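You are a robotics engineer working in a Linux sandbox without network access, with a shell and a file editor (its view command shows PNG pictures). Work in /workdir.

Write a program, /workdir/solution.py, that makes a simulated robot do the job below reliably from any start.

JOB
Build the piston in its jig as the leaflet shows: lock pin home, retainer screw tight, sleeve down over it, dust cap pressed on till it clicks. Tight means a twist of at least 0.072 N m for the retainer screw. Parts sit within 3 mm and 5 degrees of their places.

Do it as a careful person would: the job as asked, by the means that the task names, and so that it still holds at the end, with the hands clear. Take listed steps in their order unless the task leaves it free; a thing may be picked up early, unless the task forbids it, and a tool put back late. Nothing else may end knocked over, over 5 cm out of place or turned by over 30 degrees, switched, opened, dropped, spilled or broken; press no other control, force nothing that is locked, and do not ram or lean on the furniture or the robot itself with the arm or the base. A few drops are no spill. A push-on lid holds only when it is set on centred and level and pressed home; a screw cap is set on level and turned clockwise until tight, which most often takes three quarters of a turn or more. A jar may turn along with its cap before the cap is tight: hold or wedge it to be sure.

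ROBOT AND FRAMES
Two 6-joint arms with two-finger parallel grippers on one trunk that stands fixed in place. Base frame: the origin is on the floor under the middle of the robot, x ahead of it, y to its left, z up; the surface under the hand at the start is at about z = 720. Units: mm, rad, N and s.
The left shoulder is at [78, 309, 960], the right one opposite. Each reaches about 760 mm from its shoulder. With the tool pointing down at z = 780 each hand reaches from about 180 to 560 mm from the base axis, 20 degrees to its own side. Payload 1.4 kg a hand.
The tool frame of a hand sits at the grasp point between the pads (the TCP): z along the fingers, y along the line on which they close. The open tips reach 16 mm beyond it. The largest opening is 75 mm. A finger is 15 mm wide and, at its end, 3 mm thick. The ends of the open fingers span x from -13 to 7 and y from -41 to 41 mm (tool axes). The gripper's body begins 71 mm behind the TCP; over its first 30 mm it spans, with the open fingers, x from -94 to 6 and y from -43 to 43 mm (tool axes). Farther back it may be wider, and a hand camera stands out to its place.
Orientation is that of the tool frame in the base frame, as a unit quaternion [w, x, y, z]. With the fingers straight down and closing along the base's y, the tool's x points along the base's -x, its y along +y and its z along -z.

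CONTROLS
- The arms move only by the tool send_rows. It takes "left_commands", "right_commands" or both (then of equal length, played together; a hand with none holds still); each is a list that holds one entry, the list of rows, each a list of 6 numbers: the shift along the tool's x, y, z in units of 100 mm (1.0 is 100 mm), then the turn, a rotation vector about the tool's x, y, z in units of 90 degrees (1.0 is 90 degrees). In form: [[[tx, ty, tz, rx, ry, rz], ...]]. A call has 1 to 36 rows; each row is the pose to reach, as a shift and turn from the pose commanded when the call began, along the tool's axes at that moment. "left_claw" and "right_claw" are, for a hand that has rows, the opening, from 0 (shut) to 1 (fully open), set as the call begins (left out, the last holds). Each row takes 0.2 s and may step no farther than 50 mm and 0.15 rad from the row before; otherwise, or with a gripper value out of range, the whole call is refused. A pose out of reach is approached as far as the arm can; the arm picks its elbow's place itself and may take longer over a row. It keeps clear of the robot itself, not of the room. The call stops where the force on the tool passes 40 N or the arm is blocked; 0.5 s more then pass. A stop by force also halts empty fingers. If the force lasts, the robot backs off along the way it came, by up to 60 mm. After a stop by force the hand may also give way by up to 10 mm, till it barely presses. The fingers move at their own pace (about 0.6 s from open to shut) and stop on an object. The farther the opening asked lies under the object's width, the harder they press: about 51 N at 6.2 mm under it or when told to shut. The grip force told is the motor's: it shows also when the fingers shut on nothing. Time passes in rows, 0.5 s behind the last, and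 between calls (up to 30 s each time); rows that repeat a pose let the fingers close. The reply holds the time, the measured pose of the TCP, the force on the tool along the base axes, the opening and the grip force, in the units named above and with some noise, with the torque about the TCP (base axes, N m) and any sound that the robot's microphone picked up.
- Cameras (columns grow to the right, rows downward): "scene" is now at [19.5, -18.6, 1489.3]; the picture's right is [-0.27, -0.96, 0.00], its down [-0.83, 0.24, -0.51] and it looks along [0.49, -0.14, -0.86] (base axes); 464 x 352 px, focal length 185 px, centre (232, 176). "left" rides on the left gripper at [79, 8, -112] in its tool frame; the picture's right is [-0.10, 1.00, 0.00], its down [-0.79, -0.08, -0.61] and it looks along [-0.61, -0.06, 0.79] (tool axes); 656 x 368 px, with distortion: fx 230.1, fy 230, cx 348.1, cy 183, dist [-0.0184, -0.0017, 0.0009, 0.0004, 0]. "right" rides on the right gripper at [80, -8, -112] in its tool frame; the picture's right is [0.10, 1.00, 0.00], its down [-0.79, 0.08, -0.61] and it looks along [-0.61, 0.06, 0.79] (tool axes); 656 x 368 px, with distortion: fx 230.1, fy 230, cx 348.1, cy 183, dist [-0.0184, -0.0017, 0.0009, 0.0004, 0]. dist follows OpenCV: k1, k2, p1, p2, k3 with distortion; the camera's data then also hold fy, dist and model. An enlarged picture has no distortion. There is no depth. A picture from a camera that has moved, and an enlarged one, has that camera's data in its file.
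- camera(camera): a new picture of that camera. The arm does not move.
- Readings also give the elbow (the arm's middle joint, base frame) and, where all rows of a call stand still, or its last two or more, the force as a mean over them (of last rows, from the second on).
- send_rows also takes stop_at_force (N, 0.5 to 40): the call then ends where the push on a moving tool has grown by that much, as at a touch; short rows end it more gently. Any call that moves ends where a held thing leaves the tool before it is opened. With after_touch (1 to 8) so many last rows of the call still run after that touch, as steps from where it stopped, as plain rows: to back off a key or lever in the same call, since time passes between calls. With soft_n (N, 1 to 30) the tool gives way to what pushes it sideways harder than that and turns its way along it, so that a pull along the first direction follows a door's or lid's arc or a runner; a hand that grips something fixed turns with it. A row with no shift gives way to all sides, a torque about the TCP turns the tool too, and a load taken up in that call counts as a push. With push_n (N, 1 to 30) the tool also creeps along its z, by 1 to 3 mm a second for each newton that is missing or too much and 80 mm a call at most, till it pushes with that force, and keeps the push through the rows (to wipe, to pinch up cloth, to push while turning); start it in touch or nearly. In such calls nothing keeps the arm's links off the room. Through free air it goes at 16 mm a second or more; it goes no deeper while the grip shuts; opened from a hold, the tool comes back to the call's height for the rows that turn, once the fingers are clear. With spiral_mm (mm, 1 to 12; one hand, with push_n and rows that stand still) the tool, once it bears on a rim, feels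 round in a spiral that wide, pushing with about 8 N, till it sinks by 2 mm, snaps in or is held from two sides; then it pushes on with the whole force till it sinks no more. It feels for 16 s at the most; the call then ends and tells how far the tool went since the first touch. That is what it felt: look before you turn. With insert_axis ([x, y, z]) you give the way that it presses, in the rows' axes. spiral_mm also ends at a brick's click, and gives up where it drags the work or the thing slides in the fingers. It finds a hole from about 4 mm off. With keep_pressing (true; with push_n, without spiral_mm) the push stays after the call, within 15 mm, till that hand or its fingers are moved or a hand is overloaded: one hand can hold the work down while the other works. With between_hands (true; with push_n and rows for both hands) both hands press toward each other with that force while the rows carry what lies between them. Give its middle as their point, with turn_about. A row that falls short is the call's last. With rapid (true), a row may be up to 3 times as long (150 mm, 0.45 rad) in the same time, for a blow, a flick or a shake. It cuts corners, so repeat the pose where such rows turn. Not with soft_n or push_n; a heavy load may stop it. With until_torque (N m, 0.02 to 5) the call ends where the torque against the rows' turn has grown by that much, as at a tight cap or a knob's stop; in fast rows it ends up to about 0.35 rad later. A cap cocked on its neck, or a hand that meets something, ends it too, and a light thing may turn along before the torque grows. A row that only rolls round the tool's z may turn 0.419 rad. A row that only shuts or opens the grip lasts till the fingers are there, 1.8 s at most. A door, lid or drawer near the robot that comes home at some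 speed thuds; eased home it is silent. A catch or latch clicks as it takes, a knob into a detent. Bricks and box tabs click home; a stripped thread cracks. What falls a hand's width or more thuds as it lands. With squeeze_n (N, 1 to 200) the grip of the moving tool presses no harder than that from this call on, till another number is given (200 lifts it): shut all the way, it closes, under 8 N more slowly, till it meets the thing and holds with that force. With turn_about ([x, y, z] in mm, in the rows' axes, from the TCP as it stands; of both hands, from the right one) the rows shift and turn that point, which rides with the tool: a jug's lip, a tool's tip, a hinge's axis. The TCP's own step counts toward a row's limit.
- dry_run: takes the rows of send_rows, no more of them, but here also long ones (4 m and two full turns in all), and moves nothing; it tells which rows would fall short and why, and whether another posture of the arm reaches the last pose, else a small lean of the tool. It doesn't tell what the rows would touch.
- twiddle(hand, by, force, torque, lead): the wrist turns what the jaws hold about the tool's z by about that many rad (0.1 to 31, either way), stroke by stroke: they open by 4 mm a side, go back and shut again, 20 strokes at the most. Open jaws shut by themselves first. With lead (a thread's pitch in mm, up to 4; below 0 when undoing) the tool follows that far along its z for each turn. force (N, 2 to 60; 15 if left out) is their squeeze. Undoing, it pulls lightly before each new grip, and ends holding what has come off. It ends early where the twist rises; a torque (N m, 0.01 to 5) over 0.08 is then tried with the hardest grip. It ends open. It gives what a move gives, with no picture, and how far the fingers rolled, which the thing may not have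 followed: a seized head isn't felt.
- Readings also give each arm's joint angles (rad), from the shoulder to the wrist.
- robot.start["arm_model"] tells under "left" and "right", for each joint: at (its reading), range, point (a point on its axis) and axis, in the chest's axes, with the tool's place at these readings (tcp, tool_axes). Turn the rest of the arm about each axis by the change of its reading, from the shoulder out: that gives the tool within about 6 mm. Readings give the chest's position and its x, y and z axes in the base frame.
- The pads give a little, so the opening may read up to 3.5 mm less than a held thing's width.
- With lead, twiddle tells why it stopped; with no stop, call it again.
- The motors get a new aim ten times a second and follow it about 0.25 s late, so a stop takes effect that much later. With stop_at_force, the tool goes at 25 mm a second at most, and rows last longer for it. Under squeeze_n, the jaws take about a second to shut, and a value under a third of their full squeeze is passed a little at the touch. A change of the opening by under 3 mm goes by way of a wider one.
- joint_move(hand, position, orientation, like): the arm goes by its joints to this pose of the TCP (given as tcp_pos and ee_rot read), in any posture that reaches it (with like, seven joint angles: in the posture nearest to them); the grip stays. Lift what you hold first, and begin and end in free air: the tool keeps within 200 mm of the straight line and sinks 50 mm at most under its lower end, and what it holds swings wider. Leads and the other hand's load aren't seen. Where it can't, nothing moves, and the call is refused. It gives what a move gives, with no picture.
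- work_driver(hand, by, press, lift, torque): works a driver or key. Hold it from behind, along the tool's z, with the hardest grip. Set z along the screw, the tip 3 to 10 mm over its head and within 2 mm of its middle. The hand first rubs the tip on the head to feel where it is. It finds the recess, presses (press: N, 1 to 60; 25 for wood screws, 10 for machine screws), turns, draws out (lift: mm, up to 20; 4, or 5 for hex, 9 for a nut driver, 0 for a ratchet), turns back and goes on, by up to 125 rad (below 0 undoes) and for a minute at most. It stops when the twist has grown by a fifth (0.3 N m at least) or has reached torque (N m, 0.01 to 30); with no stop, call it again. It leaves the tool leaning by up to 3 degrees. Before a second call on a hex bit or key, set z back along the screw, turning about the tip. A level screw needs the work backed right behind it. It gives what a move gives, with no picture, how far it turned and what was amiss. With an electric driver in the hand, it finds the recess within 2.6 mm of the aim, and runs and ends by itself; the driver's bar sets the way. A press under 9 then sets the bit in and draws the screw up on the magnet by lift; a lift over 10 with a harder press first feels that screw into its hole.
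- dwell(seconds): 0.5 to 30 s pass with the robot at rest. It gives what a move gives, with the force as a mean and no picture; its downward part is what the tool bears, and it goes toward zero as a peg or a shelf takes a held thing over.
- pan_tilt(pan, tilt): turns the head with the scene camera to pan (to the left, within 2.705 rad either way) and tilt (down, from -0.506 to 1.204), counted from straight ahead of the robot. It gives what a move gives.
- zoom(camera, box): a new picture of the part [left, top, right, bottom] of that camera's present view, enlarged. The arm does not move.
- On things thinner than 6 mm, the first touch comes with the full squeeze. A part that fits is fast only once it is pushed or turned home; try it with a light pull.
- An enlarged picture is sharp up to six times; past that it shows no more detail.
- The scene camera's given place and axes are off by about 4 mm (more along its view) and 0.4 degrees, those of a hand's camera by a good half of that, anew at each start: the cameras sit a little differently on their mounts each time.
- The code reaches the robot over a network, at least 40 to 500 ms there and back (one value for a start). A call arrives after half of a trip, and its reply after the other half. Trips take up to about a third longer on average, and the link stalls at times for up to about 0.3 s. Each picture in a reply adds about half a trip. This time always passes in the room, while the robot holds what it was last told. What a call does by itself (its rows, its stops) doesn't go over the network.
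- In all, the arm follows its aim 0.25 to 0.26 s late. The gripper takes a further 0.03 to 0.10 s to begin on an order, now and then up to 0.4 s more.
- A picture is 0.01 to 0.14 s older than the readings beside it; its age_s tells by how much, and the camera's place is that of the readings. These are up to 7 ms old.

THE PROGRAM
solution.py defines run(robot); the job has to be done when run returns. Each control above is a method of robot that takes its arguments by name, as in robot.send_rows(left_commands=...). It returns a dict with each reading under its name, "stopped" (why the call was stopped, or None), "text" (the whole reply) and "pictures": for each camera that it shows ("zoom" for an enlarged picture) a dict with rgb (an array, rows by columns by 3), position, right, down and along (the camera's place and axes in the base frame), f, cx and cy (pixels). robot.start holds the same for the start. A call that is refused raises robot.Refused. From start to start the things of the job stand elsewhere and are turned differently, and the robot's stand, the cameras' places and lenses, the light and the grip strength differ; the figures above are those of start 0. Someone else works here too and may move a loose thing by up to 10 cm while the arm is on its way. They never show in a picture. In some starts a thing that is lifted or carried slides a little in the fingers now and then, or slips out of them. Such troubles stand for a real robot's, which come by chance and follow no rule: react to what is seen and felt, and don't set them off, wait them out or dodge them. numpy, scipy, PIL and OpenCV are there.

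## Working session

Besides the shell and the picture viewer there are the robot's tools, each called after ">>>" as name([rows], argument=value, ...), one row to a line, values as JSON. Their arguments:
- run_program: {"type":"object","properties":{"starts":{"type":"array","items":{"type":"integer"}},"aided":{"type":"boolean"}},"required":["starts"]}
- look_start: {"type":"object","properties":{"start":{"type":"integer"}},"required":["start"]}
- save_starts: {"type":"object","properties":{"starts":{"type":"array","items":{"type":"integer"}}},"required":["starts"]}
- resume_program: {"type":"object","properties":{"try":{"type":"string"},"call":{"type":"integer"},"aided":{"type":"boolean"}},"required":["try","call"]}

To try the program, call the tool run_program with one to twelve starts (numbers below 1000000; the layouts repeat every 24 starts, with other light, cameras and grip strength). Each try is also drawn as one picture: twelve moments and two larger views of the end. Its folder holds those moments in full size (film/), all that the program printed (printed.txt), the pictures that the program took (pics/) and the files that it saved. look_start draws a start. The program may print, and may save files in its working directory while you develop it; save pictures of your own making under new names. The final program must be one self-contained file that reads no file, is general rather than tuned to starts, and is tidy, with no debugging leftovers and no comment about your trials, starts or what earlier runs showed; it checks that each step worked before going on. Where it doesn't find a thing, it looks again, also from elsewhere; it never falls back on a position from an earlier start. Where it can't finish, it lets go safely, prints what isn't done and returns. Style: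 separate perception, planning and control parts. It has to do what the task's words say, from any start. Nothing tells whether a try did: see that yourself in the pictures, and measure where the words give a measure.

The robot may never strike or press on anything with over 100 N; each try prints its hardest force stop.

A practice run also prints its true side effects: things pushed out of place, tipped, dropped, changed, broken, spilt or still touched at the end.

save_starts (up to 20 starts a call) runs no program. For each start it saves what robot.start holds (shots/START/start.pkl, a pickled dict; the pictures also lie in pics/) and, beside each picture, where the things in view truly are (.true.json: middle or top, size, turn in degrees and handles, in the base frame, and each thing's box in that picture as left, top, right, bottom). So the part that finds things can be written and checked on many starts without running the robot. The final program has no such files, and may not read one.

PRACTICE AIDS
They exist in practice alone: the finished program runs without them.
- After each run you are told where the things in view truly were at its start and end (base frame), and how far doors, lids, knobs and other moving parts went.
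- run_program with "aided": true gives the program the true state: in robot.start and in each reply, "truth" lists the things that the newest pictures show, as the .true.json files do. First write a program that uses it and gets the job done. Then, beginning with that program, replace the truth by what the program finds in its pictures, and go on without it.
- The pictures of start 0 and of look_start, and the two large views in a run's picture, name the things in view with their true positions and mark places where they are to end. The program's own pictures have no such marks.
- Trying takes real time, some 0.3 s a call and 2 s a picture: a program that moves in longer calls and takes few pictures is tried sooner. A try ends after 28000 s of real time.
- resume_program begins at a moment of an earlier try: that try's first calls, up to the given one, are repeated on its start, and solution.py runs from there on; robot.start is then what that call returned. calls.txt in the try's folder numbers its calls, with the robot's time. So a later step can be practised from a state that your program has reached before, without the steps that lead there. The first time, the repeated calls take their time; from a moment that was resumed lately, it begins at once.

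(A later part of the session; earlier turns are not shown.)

>>> resume_program(try="023_start0", call=47)

```text
start 0: the program crashed; ended at 1322 s after 486 calls; force stops 0; side effects: pis screw is still touched; pis screw does not stay where it was left; pis cup does not stay where it was left; pis retainer does not stay where it was left; picture: runs/025_start0/film.png
truly, at the start (base frame, mm): piston rod middle [392.0, -110.0, 741.0], turned 134.0 degrees; lock pin middle [450.0, 129.0, 729.0], turned -172.0 degrees; cup seal middle [421.0, -346.0, 745.0], turned -57.0 degrees; cup retainer middle [465.0, -413.0, 745.0], turned -57.0 degrees; flanged sleeve middle [620.0, 140.0, 746.0], turned -94.0 degrees; retainer screw middle [528.0, -54.0, 728.0], turned 20.0 degrees; dust cap middle [557.0, 221.0, 730.0], turned 96.0 degrees; white seal board middle [435.0, -367.0, 733.0], turned -57.0 degrees; electric cross screwdriver middle [599.0, -400.0, 879.0], turned -90.0 degrees; way bar (green end pushed in: it drives in; red: o middle [594.0, -400.0, 828.0], slid to 5.0 (shut -5.0, open 5.0); piston fork middle [580.0, 50.0, 758.0], turned -90.0 degrees
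truly, at the end (base frame, mm): piston rod middle [520.0, -151.0, 774.0], turned 90.0 degrees; lock pin middle [504.0, -151.0, 754.0], turned -90.0 degrees; cup seal middle [521.0, -153.0, 811.0], turned -26.0 degrees; cup retainer middle [521.0, -153.0, 814.0], turned 40.0 degrees; flanged sleeve middle [620.0, 140.0, 746.0], turned -94.0 degrees; retainer screw middle [520.0, -153.0, 814.0], turned -132.0 degrees; dust cap middle [557.0, 221.0, 730.0], turned 96.0 degrees; piston fork middle [580.0, 50.0, 758.0], turned -90.0 degrees; white seal board middle [435.0, -367.0, 733.0], turned -57.0 degrees; way bar (green end pushed in: it drives in; red: o middle [594.0, -400.0, 828.0], slid to 5.0 (shut -5.0, open 5.0); electric cross screwdriver middle [599.0, -400.0, 879.0], turned -90.0 degrees; electric cross screwdriver shaft middle [600.0, -400.0, 775.0], turned to -0.0 degrees (shut 0.0, open 360.0); leaflet middle [845.0, 31.0, 853.0], turned -77.0 degrees
truly, parts that move: way bar (green end pushed in: it drives in; red: o slides from -5 (shut) to 5 (open) mm: 5 at the start, 5 to 5 on the way, 5 at the end; electric cross screwdriver shaft turns from 0 (shut) to 360 (open) degrees: -0 at the start, -0 to -0 on the way, -0 at the end
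4s] jaws r 21.0 -> 20.8
[503 1223s] line_up True lead 1 miss [ 0.68  0.1  -0.39 -0.02 -0.02 -0.07]
[504 1225s] advance (0.5,) off [-0.35  0.03  1.22] rot [0.08 0.08 0.27]
[505 1227s] jaws r 0 -> 7.3
[506 1234s] stroke 11 twist 0.058 Mz 0.058 F [-2.7 -3.   3.2] w 7.3 off [ 1.42 -2.65  1.61] turn [-0.34  0.23  0.33]
[507 1237s] jaws r 21.0 -> 20.5
[508 1242s] line_up False lead 1 miss [-0.3  -0.91 -0.06  0.04 -0.1   0.05]
[509 1245s] advance (0.5,) off [-0.17  1.42  1.13] rot [-0.12  0.3   0.13]
[510 1247s] jaws r 0 -> 7.7
[511 1254s] stroke 12 twist 0.076 Mz 0.057 F [-3.2 -2.2  3.1] w 7.7 off [ 2.13 -3.95  1.13] turn [-0.15 -0.08  0.22]
[512 1256s] jaws r 21.0 -> 20.6
[516 1270s] line_up True lead 1 miss [-0.79 -0.1  -0.77  0.04  0.04 -0.11]
[517 1272s] advance (0.5,) off [ 2.67 -0.31  1.32] rot [-0.05 -0.03  0.26]
[518 1274s] jaws r 0 -> 7.7
[519 1281s] stroke 13 twist 0.074 Mz 0.057 F [-3.6 -1.8  2.3] w 7.7 off [ 2.82 -3.15  0.66] turn [-0.39  0.09  0.34]
[520 1283s] jaws r 21.0 -> 20.8
[522 1291s] line r off [ 1.01  1.14 -1.04] rot [ 0.06 -0.19  0.4 ]
[524 1296s] line_up True lead 1 miss [-0.35 -0.01  0.06  0.13  0.1   0.  ]
[525 1298s] advance (0.5,) off [1.63 0.66 1.18] rot [-0.34 -0.56  0.07]
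[526 1300s] jaws r 0 -> 8.0
[527 1307s] stroke 14 twist 0.067 Mz 0.057 F [-3.2 -2.4  3.1] w 8.0 off [ 1.28 -2.85  0.62] turn [-0.22 -0.1   0.27]
[528 1309s] jaws r 21.0 -> 20.8
[529 1316s] line_up False lead 1 miss [ 0.45 -0.19  0.79  0.06 -0.11  0.09]
[530 1318s] advance (0.5,) off [-0.4   0.64  1.22] rot [-0.12 -0.    0.06]
[531 1320s] jaws r 0 -> 7.1
Traceback (most recent call last):
  File "solution.py", line 2219, in run
    arms=h.tighten(seat,strokes=32); save('tight',c); c.bench.poses['screw']=seat
  File "solution.py", line 2083, in tighten
    ways = arm.follow(arm.reach_for(poses), 220, False, press=-2 * Z)
  File "solution.py", line 1732, in follow
    self.send(self.aim_for(rows, ways[leg]) + strain, **options)
    ~~~~~~~~~^^^^^^^^^^^^^^^^^^^^^^^^^^^^^^^^^^^^^^^^^^^^^^^^^^^
  File "solution.py", line 1698, in send
    raise Trouble(f"the {self.side} arm was stopped: {reply['stopped']}")
<run_path>.Trouble: the right arm was stopped: stopped in row 5 (right hand): the held thing left the tool; the commanded pose is now the measured one
```

```bash
cd /workdir; grep -v -E "reg |load |seated" runs/025_start0/printed.txt | cut -c1-170 | head -230
```

```text
[47 0s] choose rod right hold 0 seat cost 4.8 spare 17 tilt -38 slope 2 | tilt 48 slope 0
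[49 168s] examine rod right True moved [-1.02 -0.72  0.  ] turn [-0.87  1.81 -0.13] dz 2.9 scores [0.55]
[50 171s] line r off [-1.24 -0.98  0.65] rot [-0.13 -0.22 -0.06]
[51 173s] line r off [ 1.01  2.8  -0.06] rot [ 0.36 -0.22  0.31]
[52 173s] examine rod right True moved [ 0.01 -2.57  0.  ] turn [-4.74  1.2  -0.3 ] dz 1.9 scores [0.42 0.4  0.24 0.22 0.29]
[53 181s] line r off [1.41 1.01 1.42] rot [ 0.44 -0.37 -0.1 ]
[54 183s] advance (-0.3,) off [ 0.8  -0.01  0.53] rot [ 0.23 -0.2  -0.23]
[55 185s] jaws r 0 -> 45.7
[56 188s] line r off [-1.53 -3.47 -5.86] rot [-0.63  0.44 -0.08]
== checkpoint has_rod call 57 t 188 cpu 7
[63 211s] measure rod tip [ 0.4  -5.62 70.19] axis [0.09 3.18] spin -179.5
[64 215s] line r off [-2.01 -2.07 -7.08] rot [-0.35  1.19 -0.45]
[67 223s] line_up True lead 1 miss [-0.22  0.55 -0.24  0.1   0.34 -0.25]
[71 223s] measure rod tip [ 3.97 -0.92 70.79] axis [-0.93 -0.17] spin 179.8
[72 228s] line_up True lead 1 miss [ 0.35  0.87  0.07 -0.08  0.03  0.13]
[76 228s] measure rod tip [ 2.56  0.31 69.97] axis [-0.88 -0.46] spin 180.0
[76 228s] line_up False lead 1 miss [-1.05 -0.11  0.65 -0.55  0.28  0.07]
[77 233s] advance (1.0,) off [-1.15 -0.59  0.33] rot [ 0.28  0.23 -0.09]
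[78 235s]   lean F 0.0 off [-1.93  0.06  5.17] rot [ 0.19  0.52 -0.24] read [ 0.1 -1.7  4.4]
[79 236s]   lean F 0.0 off [-1.58  0.14  8.47] rot [ 0.21  0.38 -0.09] read [-1.1 -1.4  4.1]
[80 238s]   lean F 1.0 off [-1.26 -0.24  1.28] rot [ 0.15  0.32 -0.  ] read [-2.8  0.6  2.9]
[81 242s]   lean F 2.0 off [-1.29 -3.93 -6.22] rot [-1.01 -0.21  0.7 ] read [ 0.4 -0.5  4.6]
[82 244s]   lean F 0.1 off [-1.06 -3.43  8.67] rot [-0.63 -0.14  0.66] read [-1.6 -3.3  4.4]
[83 246s]   lean F 1.0 off [-1.48 -1.73  1.48] rot [-0.32 -0.13  0.77] read [-0.5 -1.3  4.6]
[84 250s]   lean F 2.1 off [-1.72 -1.11  1.13] rot [-0.3  -0.06  0.63] read [-1.  -2.4  6.3]
[85 253s]   lean F 2.4 off [ -0.78   1.63 -10.51] rot [-0.21 -0.19  0.99] read [-2.  -2.3  1.7]
[86 255s]   lean F 1.1 off [-1.38  1.17  1.23] rot [-0.02 -0.16  0.83] read [ 2.4 -1.7  5.2]
[87 259s]   lean F 2.1 off [-0.89 -0.44 -0.9 ] rot [-0.43 -0.12  0.68] read [-1.1  0.5  4.4]
[88 261s]   lean F 0.2 off [-1.48  2.21  9.03] rot [ 0.87 -0.12  0.67] read [ 0.4 -3.1  5.9]
[89 263s]   lean F 1.0 off [-1.76  3.76  1.58] rot [ 0.76 -0.05  0.88] read [-4.5 -1.3  4.5]
[90 266s]   lean F 2.2 off [-1.01  0.17  0.7 ] rot [ 0.24 -0.01  0.41] read [-3.3  1.2  4.7]
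[91 270s]   lean F 2.3 off [-0.84 -1.93 -2.17] rot [-0.42 -0.22  0.65] read [-2.1  0.2  5.8]
[92 272s]   lean F 1.0 off [-1.35 -0.2   2.39] rot [-0.11 -0.09  0.71] read [-3.  -0.6  3.5]
[93 275s]   lean F 2.1 off [-1.08 -0.64  0.34] rot [-0.3  -0.15  0.57] read [-4.9 -0.5  5.5]
[94 277s]   lean F 0.2 off [-1.18  0.09  9.19] rot [-0.1 -0.2  0.7] read [-2.9 -1.9  4.8]
[95 279s]   lean F 1.0 off [-1.06  0.16  2.17] rot [-0.05 -0.16  0.69] read [-4.5 -0.1  3.2]
[96 283s]   lean F 2.1 off [-1.31 -0.47  1.41] rot [-0.28 -0.1   0.49] read [-0.8 -1.2  5.2]
[97 286s]   lean F 2.2 off [-0.33  0.55 -5.8 ] rot [-0.38 -0.37  0.73] read [-4.7  0.1  3. ]
[98 288s]   lean F 1.0 off [-1.03  0.87  2.21] rot [-0.28 -0.27  0.71] read [-2.8 -0.6  3.1]
[99 292s]   lean F 2.1 off [-0.68 -0.49 -6.82] rot [-0.6  -0.05  0.61] read [-3.4  1.2  3.6]
[100 294s]   lean F 0.2 off [-1.35  1.01  9.16] rot [0.09 0.02 0.59] read [-1.7 -2.4  4.1]
[101 296s]   lean F 1.0 off [-1.43  1.26  2.06] rot [ 0.15 -0.02  0.62] read [-1.8 -0.1  4. ]
[102 299s]   lean F 2.1 off [-0.96  0.16 -3.66] rot [-0.13 -0.09  0.66] read [-1.  -0.1  5.8]
[103 301s]   lean F 0.2 off [-1.45  1.43  4.03] rot [ 0.11 -0.06  0.67] read [ 0.5 -1.4  5.2]
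[104 303s]   lean F 1.0 off [-1.49  1.74  2.21] rot [0.28 0.02 0.61] read [-1.   0.7  4.9]
[105 307s]   lean F 2.2 off [-0.98  0.73  1.04] rot [ 0.03 -0.12  0.62] read [-2.8  1.2  6.7]
[106 310s]   lean F 2.3 off [-0.54  0.91  0.55] rot [-0.02 -0.31  0.79] read [-5.1 -0.1  6.4]
[107 314s]   lean F 2.5 off [-0.51  0.69  0.47] rot [-0.11 -0.31  0.73] read [-2.2  1.5  6.3]
[108 318s]   lean F 2.0 off [-1.61  1.67  2.07] rot [0.1  0.06 0.46] read [-2.8  0.2  5.8]
[109 321s]   lean F 2.3 off [-0.89  1.19  1.67] rot [-0.09 -0.19  0.65] read [-3.   1.1  6.4]
[109 321s] feed True left 0.9
[114 322s] measure rod tip [-0.96  1.55  5.15] axis [-0.09  1.09] spin -179.1
== checkpoint in_rod call 114 t 322 cpu 21
[116 331s] jaws r 57.1 -> 56.8
[117 334s] line r off [-1.05  0.8  -1.51] rot [-0.02  0.33  0.07]
[121 334s] inspect rod [0.24 0.07 0.01 0.5  0.08 0.  ] edges [0.51 0.51]
== checkpoint rod call 121 t 334 cpu 24
[121 334s] choose pin left hold 0 seat cost 4.3 spare 18 tilt 26 slope 0 | tilt 37 slope 10
[124 349s] examine pin left True moved [-0.85 -0.68  0.  ] turn [-0.11 -0.09 -2.34] dz 1.4 scores [0.54 0.35]
[125 352s] line l off [ 3.36 -2.36  0.86] rot [-0.83 -0.81 -0.49]
[126 354s] line l off [-2.66  0.58 -1.01] rot [0.04 0.44 0.41]
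[127 354s] examine pin left True moved [-0.92 -1.52  0.  ] turn [-0.28 -0.18 -1.65] dz 0.2 scores [0.55 0.37]
[128 357s] line l off [ 1.47 -1.81  2.43] rot [-0.41 -0.08 -0.28]
[129 360s] advance (-0.3,) off [-0.09 -1.2   0.06] rot [-0.33  0.36 -0.23]
[130 362s] jaws l 0 -> 20.6
[131 364s] line l off [-0.96  0.92 -1.61] rot [0.13 0.41 0.01]
== checkpoint has_pin call 132 t 364 cpu 27
[138 384s] measure pin tip [  4.6   -1.03 -71.57] axis [ 1.69 -0.54] spin -10.1
[139 391s] line l off [ 2.01 -2.7   2.71] rot [-0.44 -0.27 -0.  ]
[140 393s] line_up True lead 0 miss [-0.07  0.21 -0.61  0.28 -0.69 -0.03]
[144 393s] measure pin tip [  1.1   -5.37 -62.13] axis [ 1.38 -1.04] spin -10.3
[152 419s] line_up True lead 0 miss [-0.08  0.11 -0.21  0.01 -0.56  0.17]
[156 419s] measure pin tip [ -0.66  -4.35 -61.32] axis [-0.14 -0.61] spin -9.9
[165 444s] line_up True lead 0 miss [-0.4   0.59  0.58  0.17  1.36 -0.64]
[169 444s] measure pin tip [  0.84  -6.78 -62.01] axis [-0.68 -0.38] spin -10.3
[179 472s] line_up True lead 0 miss [-0.05  0.11  0.91 -0.21  1.43 -0.81]
[180 474s] advance (1.0,) off [-1.05  2.46 -0.88] rot [ 0.26 -1.34  1.11]
[181 476s]   lean F 0.0 off [-2.3   2.32 -1.  ] rot [ 0.41  0.39 -0.13] read [-2.4  3.6  0.3]
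[182 478s]   lean F 0.0 off [-2.    2.21 -1.1 ] rot [ 0.47  0.37 -0.27] read [-3.7  3.6 -0.3]
[183 480s]   lean F 0.0 off [-0.91  1.34 -1.34] rot [ 0.41  0.23 -0.21] read [-4.7  4.9  0.6]
[184 482s]   lean F 0.0 off [-2.44  1.58 -1.33] rot [ 0.53  0.37 -0.13] read [-5.1  3.7  0.9]
[185 484s]   lean F 0.0 off [-1.62  1.44 -1.11] rot [0.3  0.22 0.06] read [-3.   3.5  0.4]
[185 484s] feed True left 0.6
[190 485s] measure pin tip [  0.87   0.2  -23.29] axis [0.19 0.03] spin -9.7
== checkpoint in_pin call 190 t 485 cpu 47
[192 493s] jaws l 32.5 -> 32.7
[193 496s] line l off [-2.14  1.81 -5.33] rot [ 0.57  0.47 -0.32]
[197 496s] inspect pin [  1.12  -0.1  -23.47   0.69  -2.51   0.31] edges [0.43 0.46]
== checkpoint set_pin call 197 t 496 cpu 49
[197 496s] push left cost 4.8 z [ 0.88 -0.38 -0.28] y [0.39 0.25 0.89] lever [0.94]
[199 505s] jaws l 0 -> 0.2
[202 519s] line l off [-0.58  0.05  0.28] rot [-0.02 -0.34  0.26]
[202 519s] line_up True lead 0 miss [ 0.35 -0.18 -0.31  0.    0.17 -0.12]
[203 521s]   lean F 0.0 off [-2.55 -0.8  -3.84] rot [ 0.3   0.25 -0.55] read [ 1.1 -1.7 -2.2]
[204 523s]   lean F 0.0 off [-1.17  1.27 -2.82] rot [ 0.3   0.17 -0.01] read [-0.4  1.4 -0.8]
[205 525s]   lean F 0.0 off [-1.2  -3.97  1.47] rot [-0.01 -0.17 -0.49] read [-2.5  1.7  1.7]
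[206 527s]   lean F 0.0 off [-4.15 -4.72  0.72] rot [-0.17  0.17 -1.  ] read [-3.4  2.2  1.6]
[207 529s]   lean F 0.0 off [-0.41 -0.41  0.94] rot [-0.2   0.03 -0.23] read [-1.3  1.3  3.1]
[208 531s]   lean F 0.0 off [-0.93 -2.    0.59] rot [ 0.02 -0.05 -0.36] read [-2.6  2.5  2.9]
[209 533s]   lean F 0.0 off [-1.28 -2.27 -0.99] rot [ 0.29  0.17 -0.72] read [-2.7  2.1  2. ]
[210 535s]   lean F 0.0 off [-5.06 -2.03 -2.2 ] rot [ 0.29  0.21 -0.52] read [-5.   2.8  3.5]
[211 537s]   lean F 1.0 off [-1.07 -1.35 -1.29] rot [ 0.09 -0.04 -0.45] read [-0.9 -2.8 -1.2]
[212 540s]   lean F 2.1 off [-0.37  0.5   1.25] rot [ 0.61 -0.69  0.13] read [-3.1 -1.3 -3. ]
[213 542s]   lean F 0.2 off [-5.29 -2.23 -1.73] rot [ 0.16  0.08 -0.22] read [-4.3  2.8  2. ]
[214 544s]   lean F 1.0 off [-2.53 -1.94 -0.24] rot [ 0.1   0.03 -0.13] read [-2.3 -1.7 -1.8]
[215 548s]   lean F 2.1 off [-2.12  0.7   0.42] rot [ 1.14 -0.51  0.13] read [-3.3 -2.  -2.1]
[216 551s]   lean F 2.1 off [-2.04  0.95  0.29] rot [-0.77 -0.1   1.07] read [-5.7  0.5 -0.8]
[217 555s]   lean F 2.0 off [-2.07  0.7   0.83] rot [ 0.85 -0.56  0.34] read [-4.7 -1.6 -1.3]
[218 558s]   lean F 3.0 off [-1.77  0.67  1.2 ] rot [-0.81 -0.21  1.03] read [-4.9  0.3 -2.2]
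[219 562s]   lean F 4.6 off [-1.35  0.99  1.14] rot [ 0.8  -0.6   0.44] read [-7.1  2.4 -0.9]
[220 566s]   lean F 6.8 off [-0.86  1.47  1.73] rot [ 0.79 -0.64  0.55] read [-8.  -0.5 -2.2]
[221 569s]   lean F 10.2 off [0.11 1.94 2.12] rot [ 0.76 -0.74  0.62] read [-9.1 -2.1 -3.5]
[221 569s] feed True left 1.0
[223 573s] line l off [ 0.23  2.64 -5.13] rot [0.31 0.2  0.4 ]
[228 580s] inspect pin [ 0.28  0.63  0.16 -1.99  1.42 -0.  ] edges [0.57 0.5 ]
== checkpoint pin call 228 t 580 cpu 56
[228 580s] choose seal right hold 0 seat cost 1.9 spare 17 tilt 14 slope 0 | tilt 14 slope 0
[231 596s] jaws r 75.0 -> 75.1
[233 599s] examine seal right True moved [-0.03 -0.73  0.  ] turn [-0.01  0.42  0.01] dz 0.2 scores [0.62]
[234 601s] line r off [ 2.82 -1.57  4.67] rot [-0.16 -0.87 -0.16]
[235 603s] line r off [ 1.83 -1.41 -0.47] rot [-0.13 -0.45 -0.07]
[236 603s] examine seal right True moved [-0.01  0.63  0.  ] turn [-0.05  0.3   0.05] dz -1.1 scores [0.69]
[237 606s] line r off [ 0.01 -0.79 -0.  ] rot [-0.05  0.03  0.07]
[238 608s] jaws r 0 -> 48.1
[239 611s] line r off [-3.49 -0.01 -3.85] rot [ 0.09  0.95 -0.1 ]
== checkpoint has_seal call 240 t 611 cpu 60
[246 630s] measure seal tip [ 7.35  1.38 12.05] axis [-0.88  1.5 ] spin -140.8
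[247 636s] line r off [-1.58 -2.01 -2.22] rot [-0.21  0.48 -0.43]
[253 651s] line_up True lead 1 miss [ 0.48 -0.4  -0.33 -0.62 -0.31  0.17]
[257 651s] measure seal tip [-1.75 -1.81 10.  ] axis [0.46 1.18] spin -140.0
[265 674s] line_up True lead 1 miss [ 1.13 -0.33 -0.49 -0.38 -0.22  0.52]
[269 674s] measure seal tip [-1.04 -0.6  10.68] axis [0.36 0.8 ] spin -140.4
[271 682s] line_up True lead 1 miss [-0.21  0.47 -0.72 -0.68 -0.26  0.6 ]
[275 682s] measure seal tip [-1.76 -0.9  11.54] axis [0.6  0.83] spin -140.6
[275 682s] line_up False lead 1 miss [ 0.58 -0.45 -0.62 -0.62 -0.04  0.61]
[276 686s] advance (1.0,) off [-1.62 -0.22 -0.03] rot [ 0.42  0.66 -0.55]
[276 686s] feed True left 0.9
[281 687s] measure seal tip [1.2  0.06 0.63] axis [-0.99  0.44] spin -140.5
== checkpoint in_seal call 281 t 687 cpu 73
[283 693s] jaws r 58.6 -> 59.0
[284 696s] line r off [-4.18 -0.94 -7.94] rot [-0.55  1.38  0.08]
[288 696s] inspect seal [-0.28  0.77  0.02  1.13 -0.23 -0.54] edges [0.56 0.58]
== checkpoint seal call 288 t 696 cpu 75
[288 696s] choose retainer right hold 0 seat cost 2.9 spare 18 tilt 20 slope 0 | tilt 19 slope 0
[290 708s] jaws r 75.0 -> 74.8
[292 715s] examine retainer right True moved [ -2.88 -10.5    0.  ] turn [-0.12 -0.03 -0.  ] dz -1.2 scores [0.76]
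[293 717s] line r off [ 0.19 -2.54  0.76] rot [-0.36  0.09 -0.12]
[294 719s] line r off [-0.59 -1.73  1.21] rot [-0.24 -0.35  0.08]
[295 719s] examine retainer right True moved [ 0.5  -0.15  0.  ] turn [-0.23 -0.17  0.05] dz -0.4 scores [0.79]
[296 721s] line r off [-1.72 -1.45 -2.09] rot [ 0.14  0.36 -0.55]
[297 723s] line r off [-3.71 -0.77 -4.53] rot [0.15 0.96 0.09]
[298 725s] line r off [ 0.52 -1.61 -0.82] rot [-0.02 -0.1  -0.29]
[299 727s] line r off [-0.67 -1.01 -1.52] rot [ 0.    0.07 -0.27]
[300 729s] line r off [ 2.93 -1.3   4.38] rot [-0.14 -0.47 -0.16]
[301 731s] advance (-0.3,) off [ 0.47 -1.53  0.52] rot [ 0.01  0.1  -0.3 ]
[302 733s] jaws r 0 -> 43.0
[303 736s] line r off [-3.38  0.54 -3.29] rot [ 0.1   0.64 -0.01]
== checkpoint has_retainer call 304 t 736 cpu 77
[310 758s] measure retainer tip [-2.11 -3.85 18.81] axis [0.29 0.34] spin 59.9
[311 762s] line r off [0.02 1.14 1.32] rot [ 0.12  0.22 -0.21]
[314 770s] line_up True lead 1 miss [-0.76 -0.44 -0.58 -0.15  0.05  0.4 ]
[318 770s] measure retainer tip [ 3.08 -0.13 11.31] axis [-0.83 -0.16] spin 59.6
[321 780s] line_up True lead 1 miss [-0.88  0.07  0.75 -0.02 -0.4  -0.57]
[325 780s] measure retainer tip [ 1.39 -0.43  7.35] axis [-0.33  0.07] spin 60.5
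[325 780s] line_up False lead 1 miss [-0.53 -0.38  0.91  0.04 -0.35 -0.51]
[326 784s] advance (1.0,) off [0.3  0.56 2.58] rot [ 0.06 -0.07  0.5 ]
[327 786s] advance (3.0,) off [0.11 0.11 1.12] rot [-0.03  0.06  0.47]
[329 789s] line r off [-1.11  0.63 -2.76] rot [ 0.16  0.32 -0.25]
[333 789s] measure retainer tip [-1.62  1.69 11.91] axis [ 0.48 -0.76] spin 59.6
[341 815s] line_up True lead 1 miss [-0.47  1.   -0.69  0.19 -0.74 -1.26]
[345 815s] measure retainer tip [ 2.83 -1.53 10.47] axis [-0.34  0.27] spin 61.2
[347 822s] line_up True lead 1 miss [-0.54  0.42  0.    0.45 -0.3   0.06]
[351 822s] measure retainer tip [ 1.17 -2.32  9.58] axis [0.04 0.51] spin 59.8
[354 832s] line_up True lead 1 miss [ 0.85  0.5  -0.23  0.16 -0.54 -0.24]
[358 832s] measure retainer tip [ 1.43 -0.08  9.07] axis [-0.14 -0.07] spin 60.2
[358 832s] line_up False lead 1 miss [ 0.78 -0.78  0.04  0.06 -0.57 -0.22]
[359 836s] advance (1.0,) off [0.48 1.24 0.8 ] rot [-0.05  0.37  0.33]
[359 836s] feed True left 0.8
[364 838s] measure retainer tip [1.01 0.02 3.63] axis [ 0.34 -0.12] spin 60.2
== checkpoint in_retainer call 364 t 838 cpu 97
[366 846s] jaws r 54.2 -> 54.2
[367 849s] line r off [ 0.3  -0.08 -1.55] rot [-0.07  0.22 -0.01]
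[371 849s] inspect retainer [-0.   -0.07  0.37 -0.05 -0.29 -0.  ] edges [0.63 0.6 ]
== checkpoint retainer call 371 t 849 cpu 98
[371 849s] choose screw right hold 0 seat cost 2.4 spare 18 tilt 24 slope 0 | tilt 24 slope 0
[373 861s] jaws r 75.0 -> 74.8
[375 864s] examine screw right True moved [-1.98  0.5   0.  ] turn [0.13 0.   0.  ] dz -0.4 scores [0.75]
[376 866s] line r off [ 2.57 -0.18 -0.69] rot [-0.03 -0.16 -0.5 ]
[377 868s] line r off [ 0.43 -0.67 -0.38] rot [-0.05 -0.05 -0.27]
[378 868s] examine screw right True moved [-0.74 -0.14  0.  ] turn [-0.14  0.01  0.01] dz 0.0 scores [0.75]
[379 870s] line r off [-0.4  -0.74 -0.71] rot [-0.05 -0.14  0.02]
[380 872s] jaws r 0 -> 7.9
[381 875s] line r off [ 0.34 -0.66 -1.97] rot [ 0.07 -0.01 -0.11]
== checkpoint has_screw call 382 t 875 cpu 100
[388 893s] measure screw tip [-2.01  2.85 17.56] axis [ 1.27 -2.2 ] spin -110.6
[389 897s] line r off [-1.87 -0.28 -3.35] rot [-0.11  0.38  0.06]
[397 918s] line_up True lead 1 miss [-0.01  1.13  0.08 -0.14  0.13  0.38]
[401 918s] measure screw tip [ 0.44 -0.44 14.07] axis [0.86 0.43] spin -110.2
[407 936s] line_up True lead 1 miss [-0.51  0.59  0.28  0.85  0.19  0.43]
[411 936s] measure screw tip [-1.48 -2.15 15.42] axis [1.08 1.09] spin -110.5
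[417 953s] line_up True lead 1 miss [-0.66  0.85  0.45  0.81  0.52 -0.55]
[421 953s] measure screw tip [ 0.6  -1.64 15.09] axis [0.84 1.05] spin -109.4
[421 953s] line_up False lead 1 miss [-0.42 -0.82  0.62  0.85  0.54 -0.62]
[422 958s] advance (1.0,) off [-0.95  0.45 -0.36] rot [-0.98 -0.25  0.68]
[423 960s]   lean F 0.0 off [-0.05  1.41  0.99] rot [ 0.16 -0.04 -0.1 ] read [-2.3  0.7  0.6]
[423 960s] feed True left -0.0
[428 961s] measure screw tip [ 0.57 -0.    6.03] axis [-0.68 -0.17] spin -110.3
== checkpoint in_screw call 428 t 961 cpu 112
[430 967s] jaws r 18.8 -> 19.0
[431 970s] line r off [0.13 0.67 0.14] rot [-0.05  0.15 -0.01]
[435 970s] inspect screw [-0.08  0.41  4.82  0.11 -0.11 -0.3 ] edges [0.68 0.67]
== checkpoint screw call 435 t 970 cpu 113
[437 982s] jaws r 21.0 -> 21.0
[441 989s] line r off [ 2.99 -0.36  2.42] rot [ 0.07 -1.    0.3 ]
[442 991s] line_up True lead 1 miss [-0.41 -0.35  0.42 -0.   -0.12  0.02]
[443 994s] advance (0.5,) off [1.18 1.92 1.35] rot [0.25 0.1  0.11]
[444 996s] jaws r 0 -> 7.9
[445 1003s] stroke 0 twist 0.039 Mz 0.058 F [-2.7 -3.   2.2] w 7.9 off [ 1.61 -2.61  0.63] turn [-0.22  0.06  0.09]
[446 1005s] jaws r 21.0 -> 20.8
[448 1014s] line_up True lead 1 miss [ 0.79 -0.16  0.1   0.12 -0.1  -0.23]
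[449 1016s] advance (0.5,) off [-0.15  0.38  1.46] rot [-0.32  0.1   0.62]
[450 1018s] jaws r 0 -> 7.9
[451 1025s] stroke 1 twist 0.056 Mz 0.018 F [-3.  -2.9  2.5] w 7.9 off [ 1.17 -2.1   0.83] turn [ 0.15 -0.07  0.19]
[452 1027s] jaws r 21.0 -> 20.9
[453 1033s] line_up False lead 1 miss [ 0.07 -0.1  -0.2   0.03 -0.07  0.08]
[454 1036s] advance (0.5,) off [1.43 1.74 3.01] rot [ 0.13 -0.08  0.09]
[455 1038s] jaws r 0 -> 7.8
[456 1045s] stroke 2 twist 0.054 Mz 0.017 F [-2.9 -2.6  2.6] w 7.8 off [ 2.74 -3.06  1.84] turn [-0.27 -0.31  0.13]
[457 1047s] jaws r 21.0 -> 20.8
[458 1053s] line_up False lead 1 miss [-0.16  0.18  0.02  0.02 -0.14 -0.  ]
```

View /workdir/runs/025_start0/film.png

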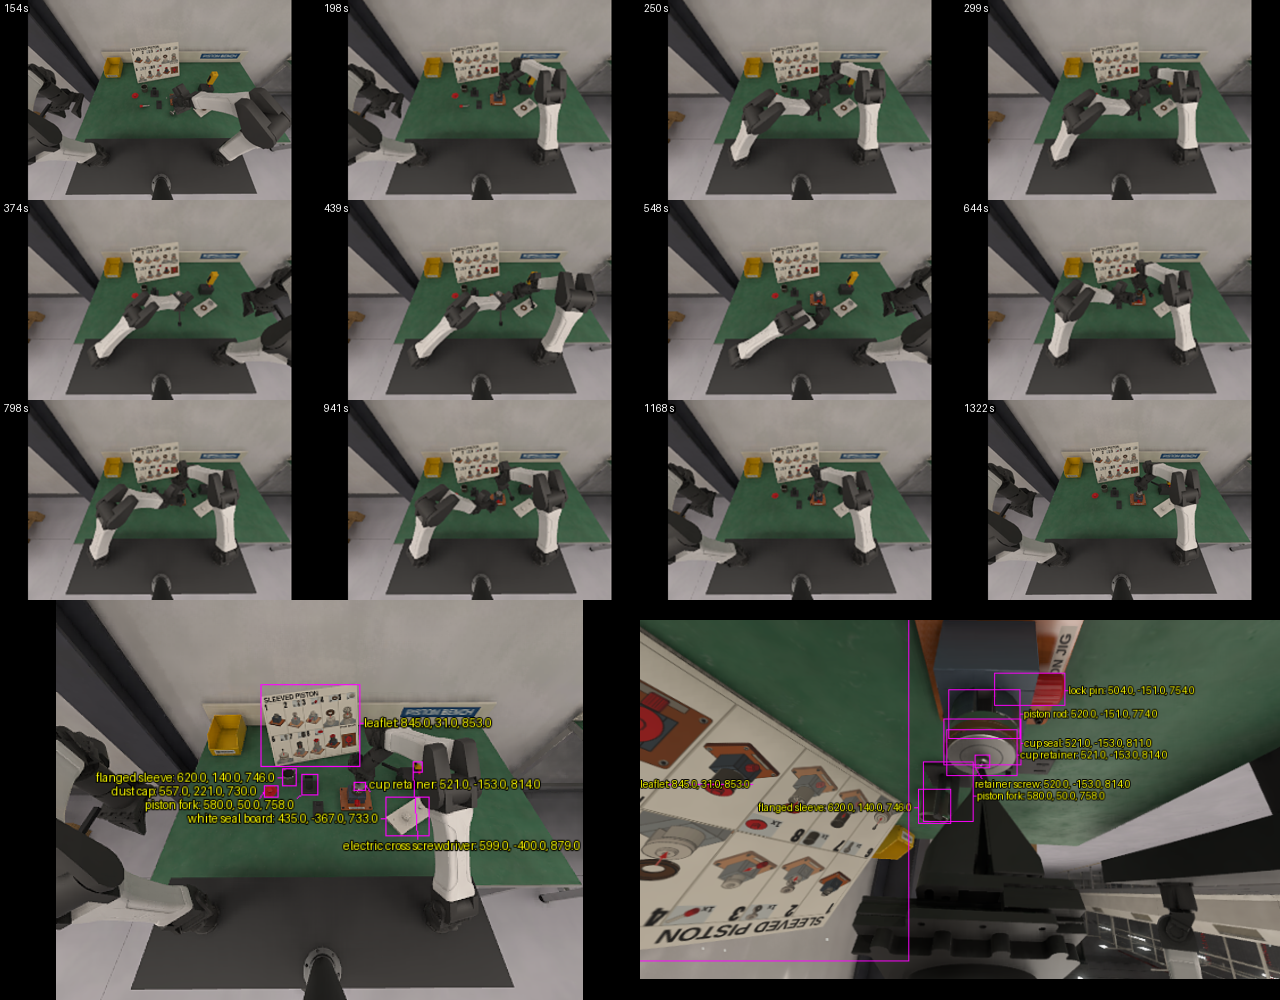

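```bash
cd /workdir; ls -l --time-style=full-iso runs/025_start0/*.pkl runs/025_start0/printed.txt runs/025_start0/lag.txt | awk '{print substr($7,1,8),$9}' | sort; for d in runs/015_start*; do echo $d $(stat -c %y $d/survey.pkl | cut -c12-19); done; ls -l --time-style=full-iso runs/022_start0/*.pkl | awk '{print substr($7,1,8),$9}' | sort; grep -E "stroke" runs/025_start0/printed.txt | cut -c1-170; nproc
```

```text
19:32:11 runs/025_start0/ck_has_rod.pkl
19:34:22 runs/025_start0/ck_in_rod.pkl
19:34:34 runs/025_start0/ck_rod.pkl
19:34:52 runs/025_start0/ck_has_pin.pkl
19:36:49 runs/025_start0/ck_in_pin.pkl
19:37:00 runs/025_start0/ck_set_pin.pkl
19:38:00 runs/025_start0/ck_pin.pkl
19:38:20 runs/025_start0/ck_has_seal.pkl
19:39:47 runs/025_start0/ck_in_seal.pkl
19:39:55 runs/025_start0/ck_seal.pkl
19:40:17 runs/025_start0/ck_has_retainer.pkl
19:42:18 runs/025_start0/ck_in_retainer.pkl
19:42:31 runs/025_start0/ck_retainer.pkl
19:42:49 runs/025_start0/ck_has_screw.pkl
19:44:27 runs/025_start0/ck_in_screw.pkl
19:44:37 runs/025_start0/ck_screw.pkl
19:50:51 runs/025_start0/lag.txt
19:51:03 runs/025_start0/printed.txt
runs/015_start0 16:51:22
runs/015_start1 16:51:48
runs/015_start10 16:50:50
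runs/015_start11 16:50:49
runs/015_start2 16:51:47
runs/015_start3 16:51:46
runs/015_start4 16:51:21
runs/015_start5 16:51:49
runs/015_start6 16:50:51
runs/015_start7 16:50:52
runs/015_start8 16:51:27
runs/015_start9 16:51:19
18:33:43 runs/022_start0/ck_woken.pkl
18:34:22 runs/022_start0/ck_has_rod.pkl
18:46:27 runs/022_start0/ck_in_rod.pkl
18:46:40 runs/022_start0/ck_rod.pkl
18:47:14 runs/022_start0/ck_has_pin.pkl
18:49:23 runs/022_start0/ck_in_pin.pkl
18:49:38 runs/022_start0/ck_set_pin.pkl
18:51:27 runs/022_start0/ck_pin.pkl
18:52:01 runs/022_start0/ck_has_seal.pkl
18:54:24 runs/022_start0/ck_in_seal.pkl
18:54:38 runs/022_start0/ck_seal.pkl
18:55:12 runs/022_start0/ck_has_retainer.pkl
[445 1003s] stroke 0 twist 0.039 Mz 0.058 F [-2.7 -3.   2.2] w 7.9 off [ 1.61 -2.61  0.63] turn [-0.22  0.06  0.09]
[451 1025s] stroke 1 twist 0.056 Mz 0.018 F [-3.  -2.9  2.5] w 7.9 off [ 1.17 -2.1   0.83] turn [ 0.15 -0.07  0.19]
[456 1045s] stroke 2 twist 0.054 Mz 0.017 F [-2.9 -2.6  2.6] w 7.8 off [ 2.74 -3.06  1.84] turn [-0.27 -0.31  0.13]
[461 1064s] stroke 3 twist 0.047 Mz 0.099 F [-3.5 -2.7  2.7] w 7.8 off [ 1.37 -3.18  0.67] turn [-0.14 -0.    0.07]
[467 1087s] stroke 4 twist 0.065 Mz 0.048 F [-3.6 -2.4  3.2] w 7.9 off [ 1.17 -1.85  0.45] turn [0.   0.25 0.37]
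[472 1106s] stroke 5 twist 0.066 Mz 0.079 F [-3.7 -2.6  2.3] w 7.8 off [ 2.11 -3.3   0.97] turn [ 0.04 -0.11  0.15]
[477 1126s] stroke 6 twist 0.008 Mz 0.025 F [-2.2 -2.7  2.3] w 7.9 off [ 1.05 -2.51  1.14] turn [-0.03  0.01 -0.17]
[483 1148s] stroke 7 twist 0.033 Mz 0.081 F [-4.2 -2.6  2.1] w 8.0 off [ 2.8  -3.12  0.48] turn [-0.13 -0.23 -0.11]
[488 1168s] stroke 8 twist 0.035 Mz 0.047 F [-3.1 -2.7  1.2] w 7.9 off [ 1.47 -2.04  0.82] turn [0.1  0.23 0.08]
[493 1187s] stroke 9 twist 0.035 Mz 0.070 F [-3.3 -3.2  3.1] w 7.8 off [ 1.26 -1.83  0.61] turn [-0.09  0.21  0.15]
[500 1212s] stroke 10 twist 0.020 Mz 0.024 F [-5.  -3.2  1.3] w 7.8 off [ 1.14 -0.79  1.28] turn [0.16 0.48 0.14]
[506 1234s] stroke 11 twist 0.058 Mz 0.058 F [-2.7 -3.   3.2] w 7.3 off [ 1.42 -2.65  1.61] turn [-0.34  0.23  0.33]
[511 1254s] stroke 12 twist 0.076 Mz 0.057 F [-3.2 -2.2  3.1] w 7.7 off [ 2.13 -3.95  1.13] turn [-0.15 -0.08  0.22]
[519 1281s] stroke 13 twist 0.074 Mz 0.057 F [-3.6 -1.8  2.3] w 7.7 off [ 2.82 -3.15  0.66] turn [-0.39  0.09  0.34]
[527 1307s] stroke 14 twist 0.067 Mz 0.057 F [-3.2 -2.4  3.1] w 8.0 off [ 1.28 -2.85  0.62] turn [-0.22 -0.1   0.27]
    arms=h.tighten(seat,strokes=32); save('tight',c); c.bench.poses['screw']=seat
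2
```

```bash
cd /workdir; ls; wc -l src/*.py dev/*.py; ls runs
```

```text
build.py
dev
pics
runs
shots
solution.py
src
start0
    17 src/00_head.py
   104 src/10_geometry.py
   119 src/20_shapes.py
   178 src/21_things.py
    77 src/22_kinematics.py
   166 src/23_parts.py
    98 src/24_arm_model.py
   242 src/30_vision.py
    89 src/31_find.py
   178 src/32_eyes.py
   139 src/40_planner.py
   168 src/41_grasps.py
   250 src/50_arm.py
    75 src/60_job.py
   163 src/61_handling.py
    20 dev/a1.py
    15 dev/a2.py
    23 dev/a3.py
    68 dev/a4.py
     4 dev/a5.py
    47 dev/a6.py
    27 dev/a7.py
    20 dev/a8.py
    45 dev/b2.py
    76 dev/calib.py
    57 dev/dv.py
    23 dev/e1.py
    13 dev/e2.py
    11 dev/e3.py
    15 dev/e_base.py
    30 dev/e_ilc.py
    30 dev/e_ilc2.py
    31 dev/e_single.py
    30 dev/e_survey.py
     9 dev/ed.py
    78 dev/ex.py
   112 dev/harness.py
    25 dev/jigm.py
    47 dev/kin.py
     6 dev/lg.py
  2091 dev/lib.py
    12 dev/mont.py
    12 dev/off.py
    50 dev/parts.py
     9 dev/setp.py
    12 dev/t1.py
    18 dev/t10.py
    10 dev/t11.py
     9 dev/t12.py
    15 dev/t13.py
    21 dev/t14.py
     7 dev/t15.py
     8 dev/t16.py
    10 dev/t17.py
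    10 dev/t2.py
    28 dev/t3.py
     4 dev/t4.py
    22 dev/t5.py
    11 dev/t6.py
     9 dev/t7.py
    13 dev/t8.py
    17 dev/t9.py
   142 dev/vis.py
    29 dev/vw.py
    10 dev/z.py
  5504 total
002_start1
003_start1
005_start4
006_start4
007_start10
007_start4
007_start6
008_start4
009_start4
010_start4
011_start4
012_start1
012_start3
012_start7
013_start4
013_start7
014_start4
015_start0
015_start1
015_start10
015_start11
015_start2
015_start3
015_start4
015_start5
015_start6
015_start7
015_start8
015_start9
016_start4
017_start0
018_start0
019_start4
020_start0
021_start0
022_start0
023_start0
024_start0
025_start0
```

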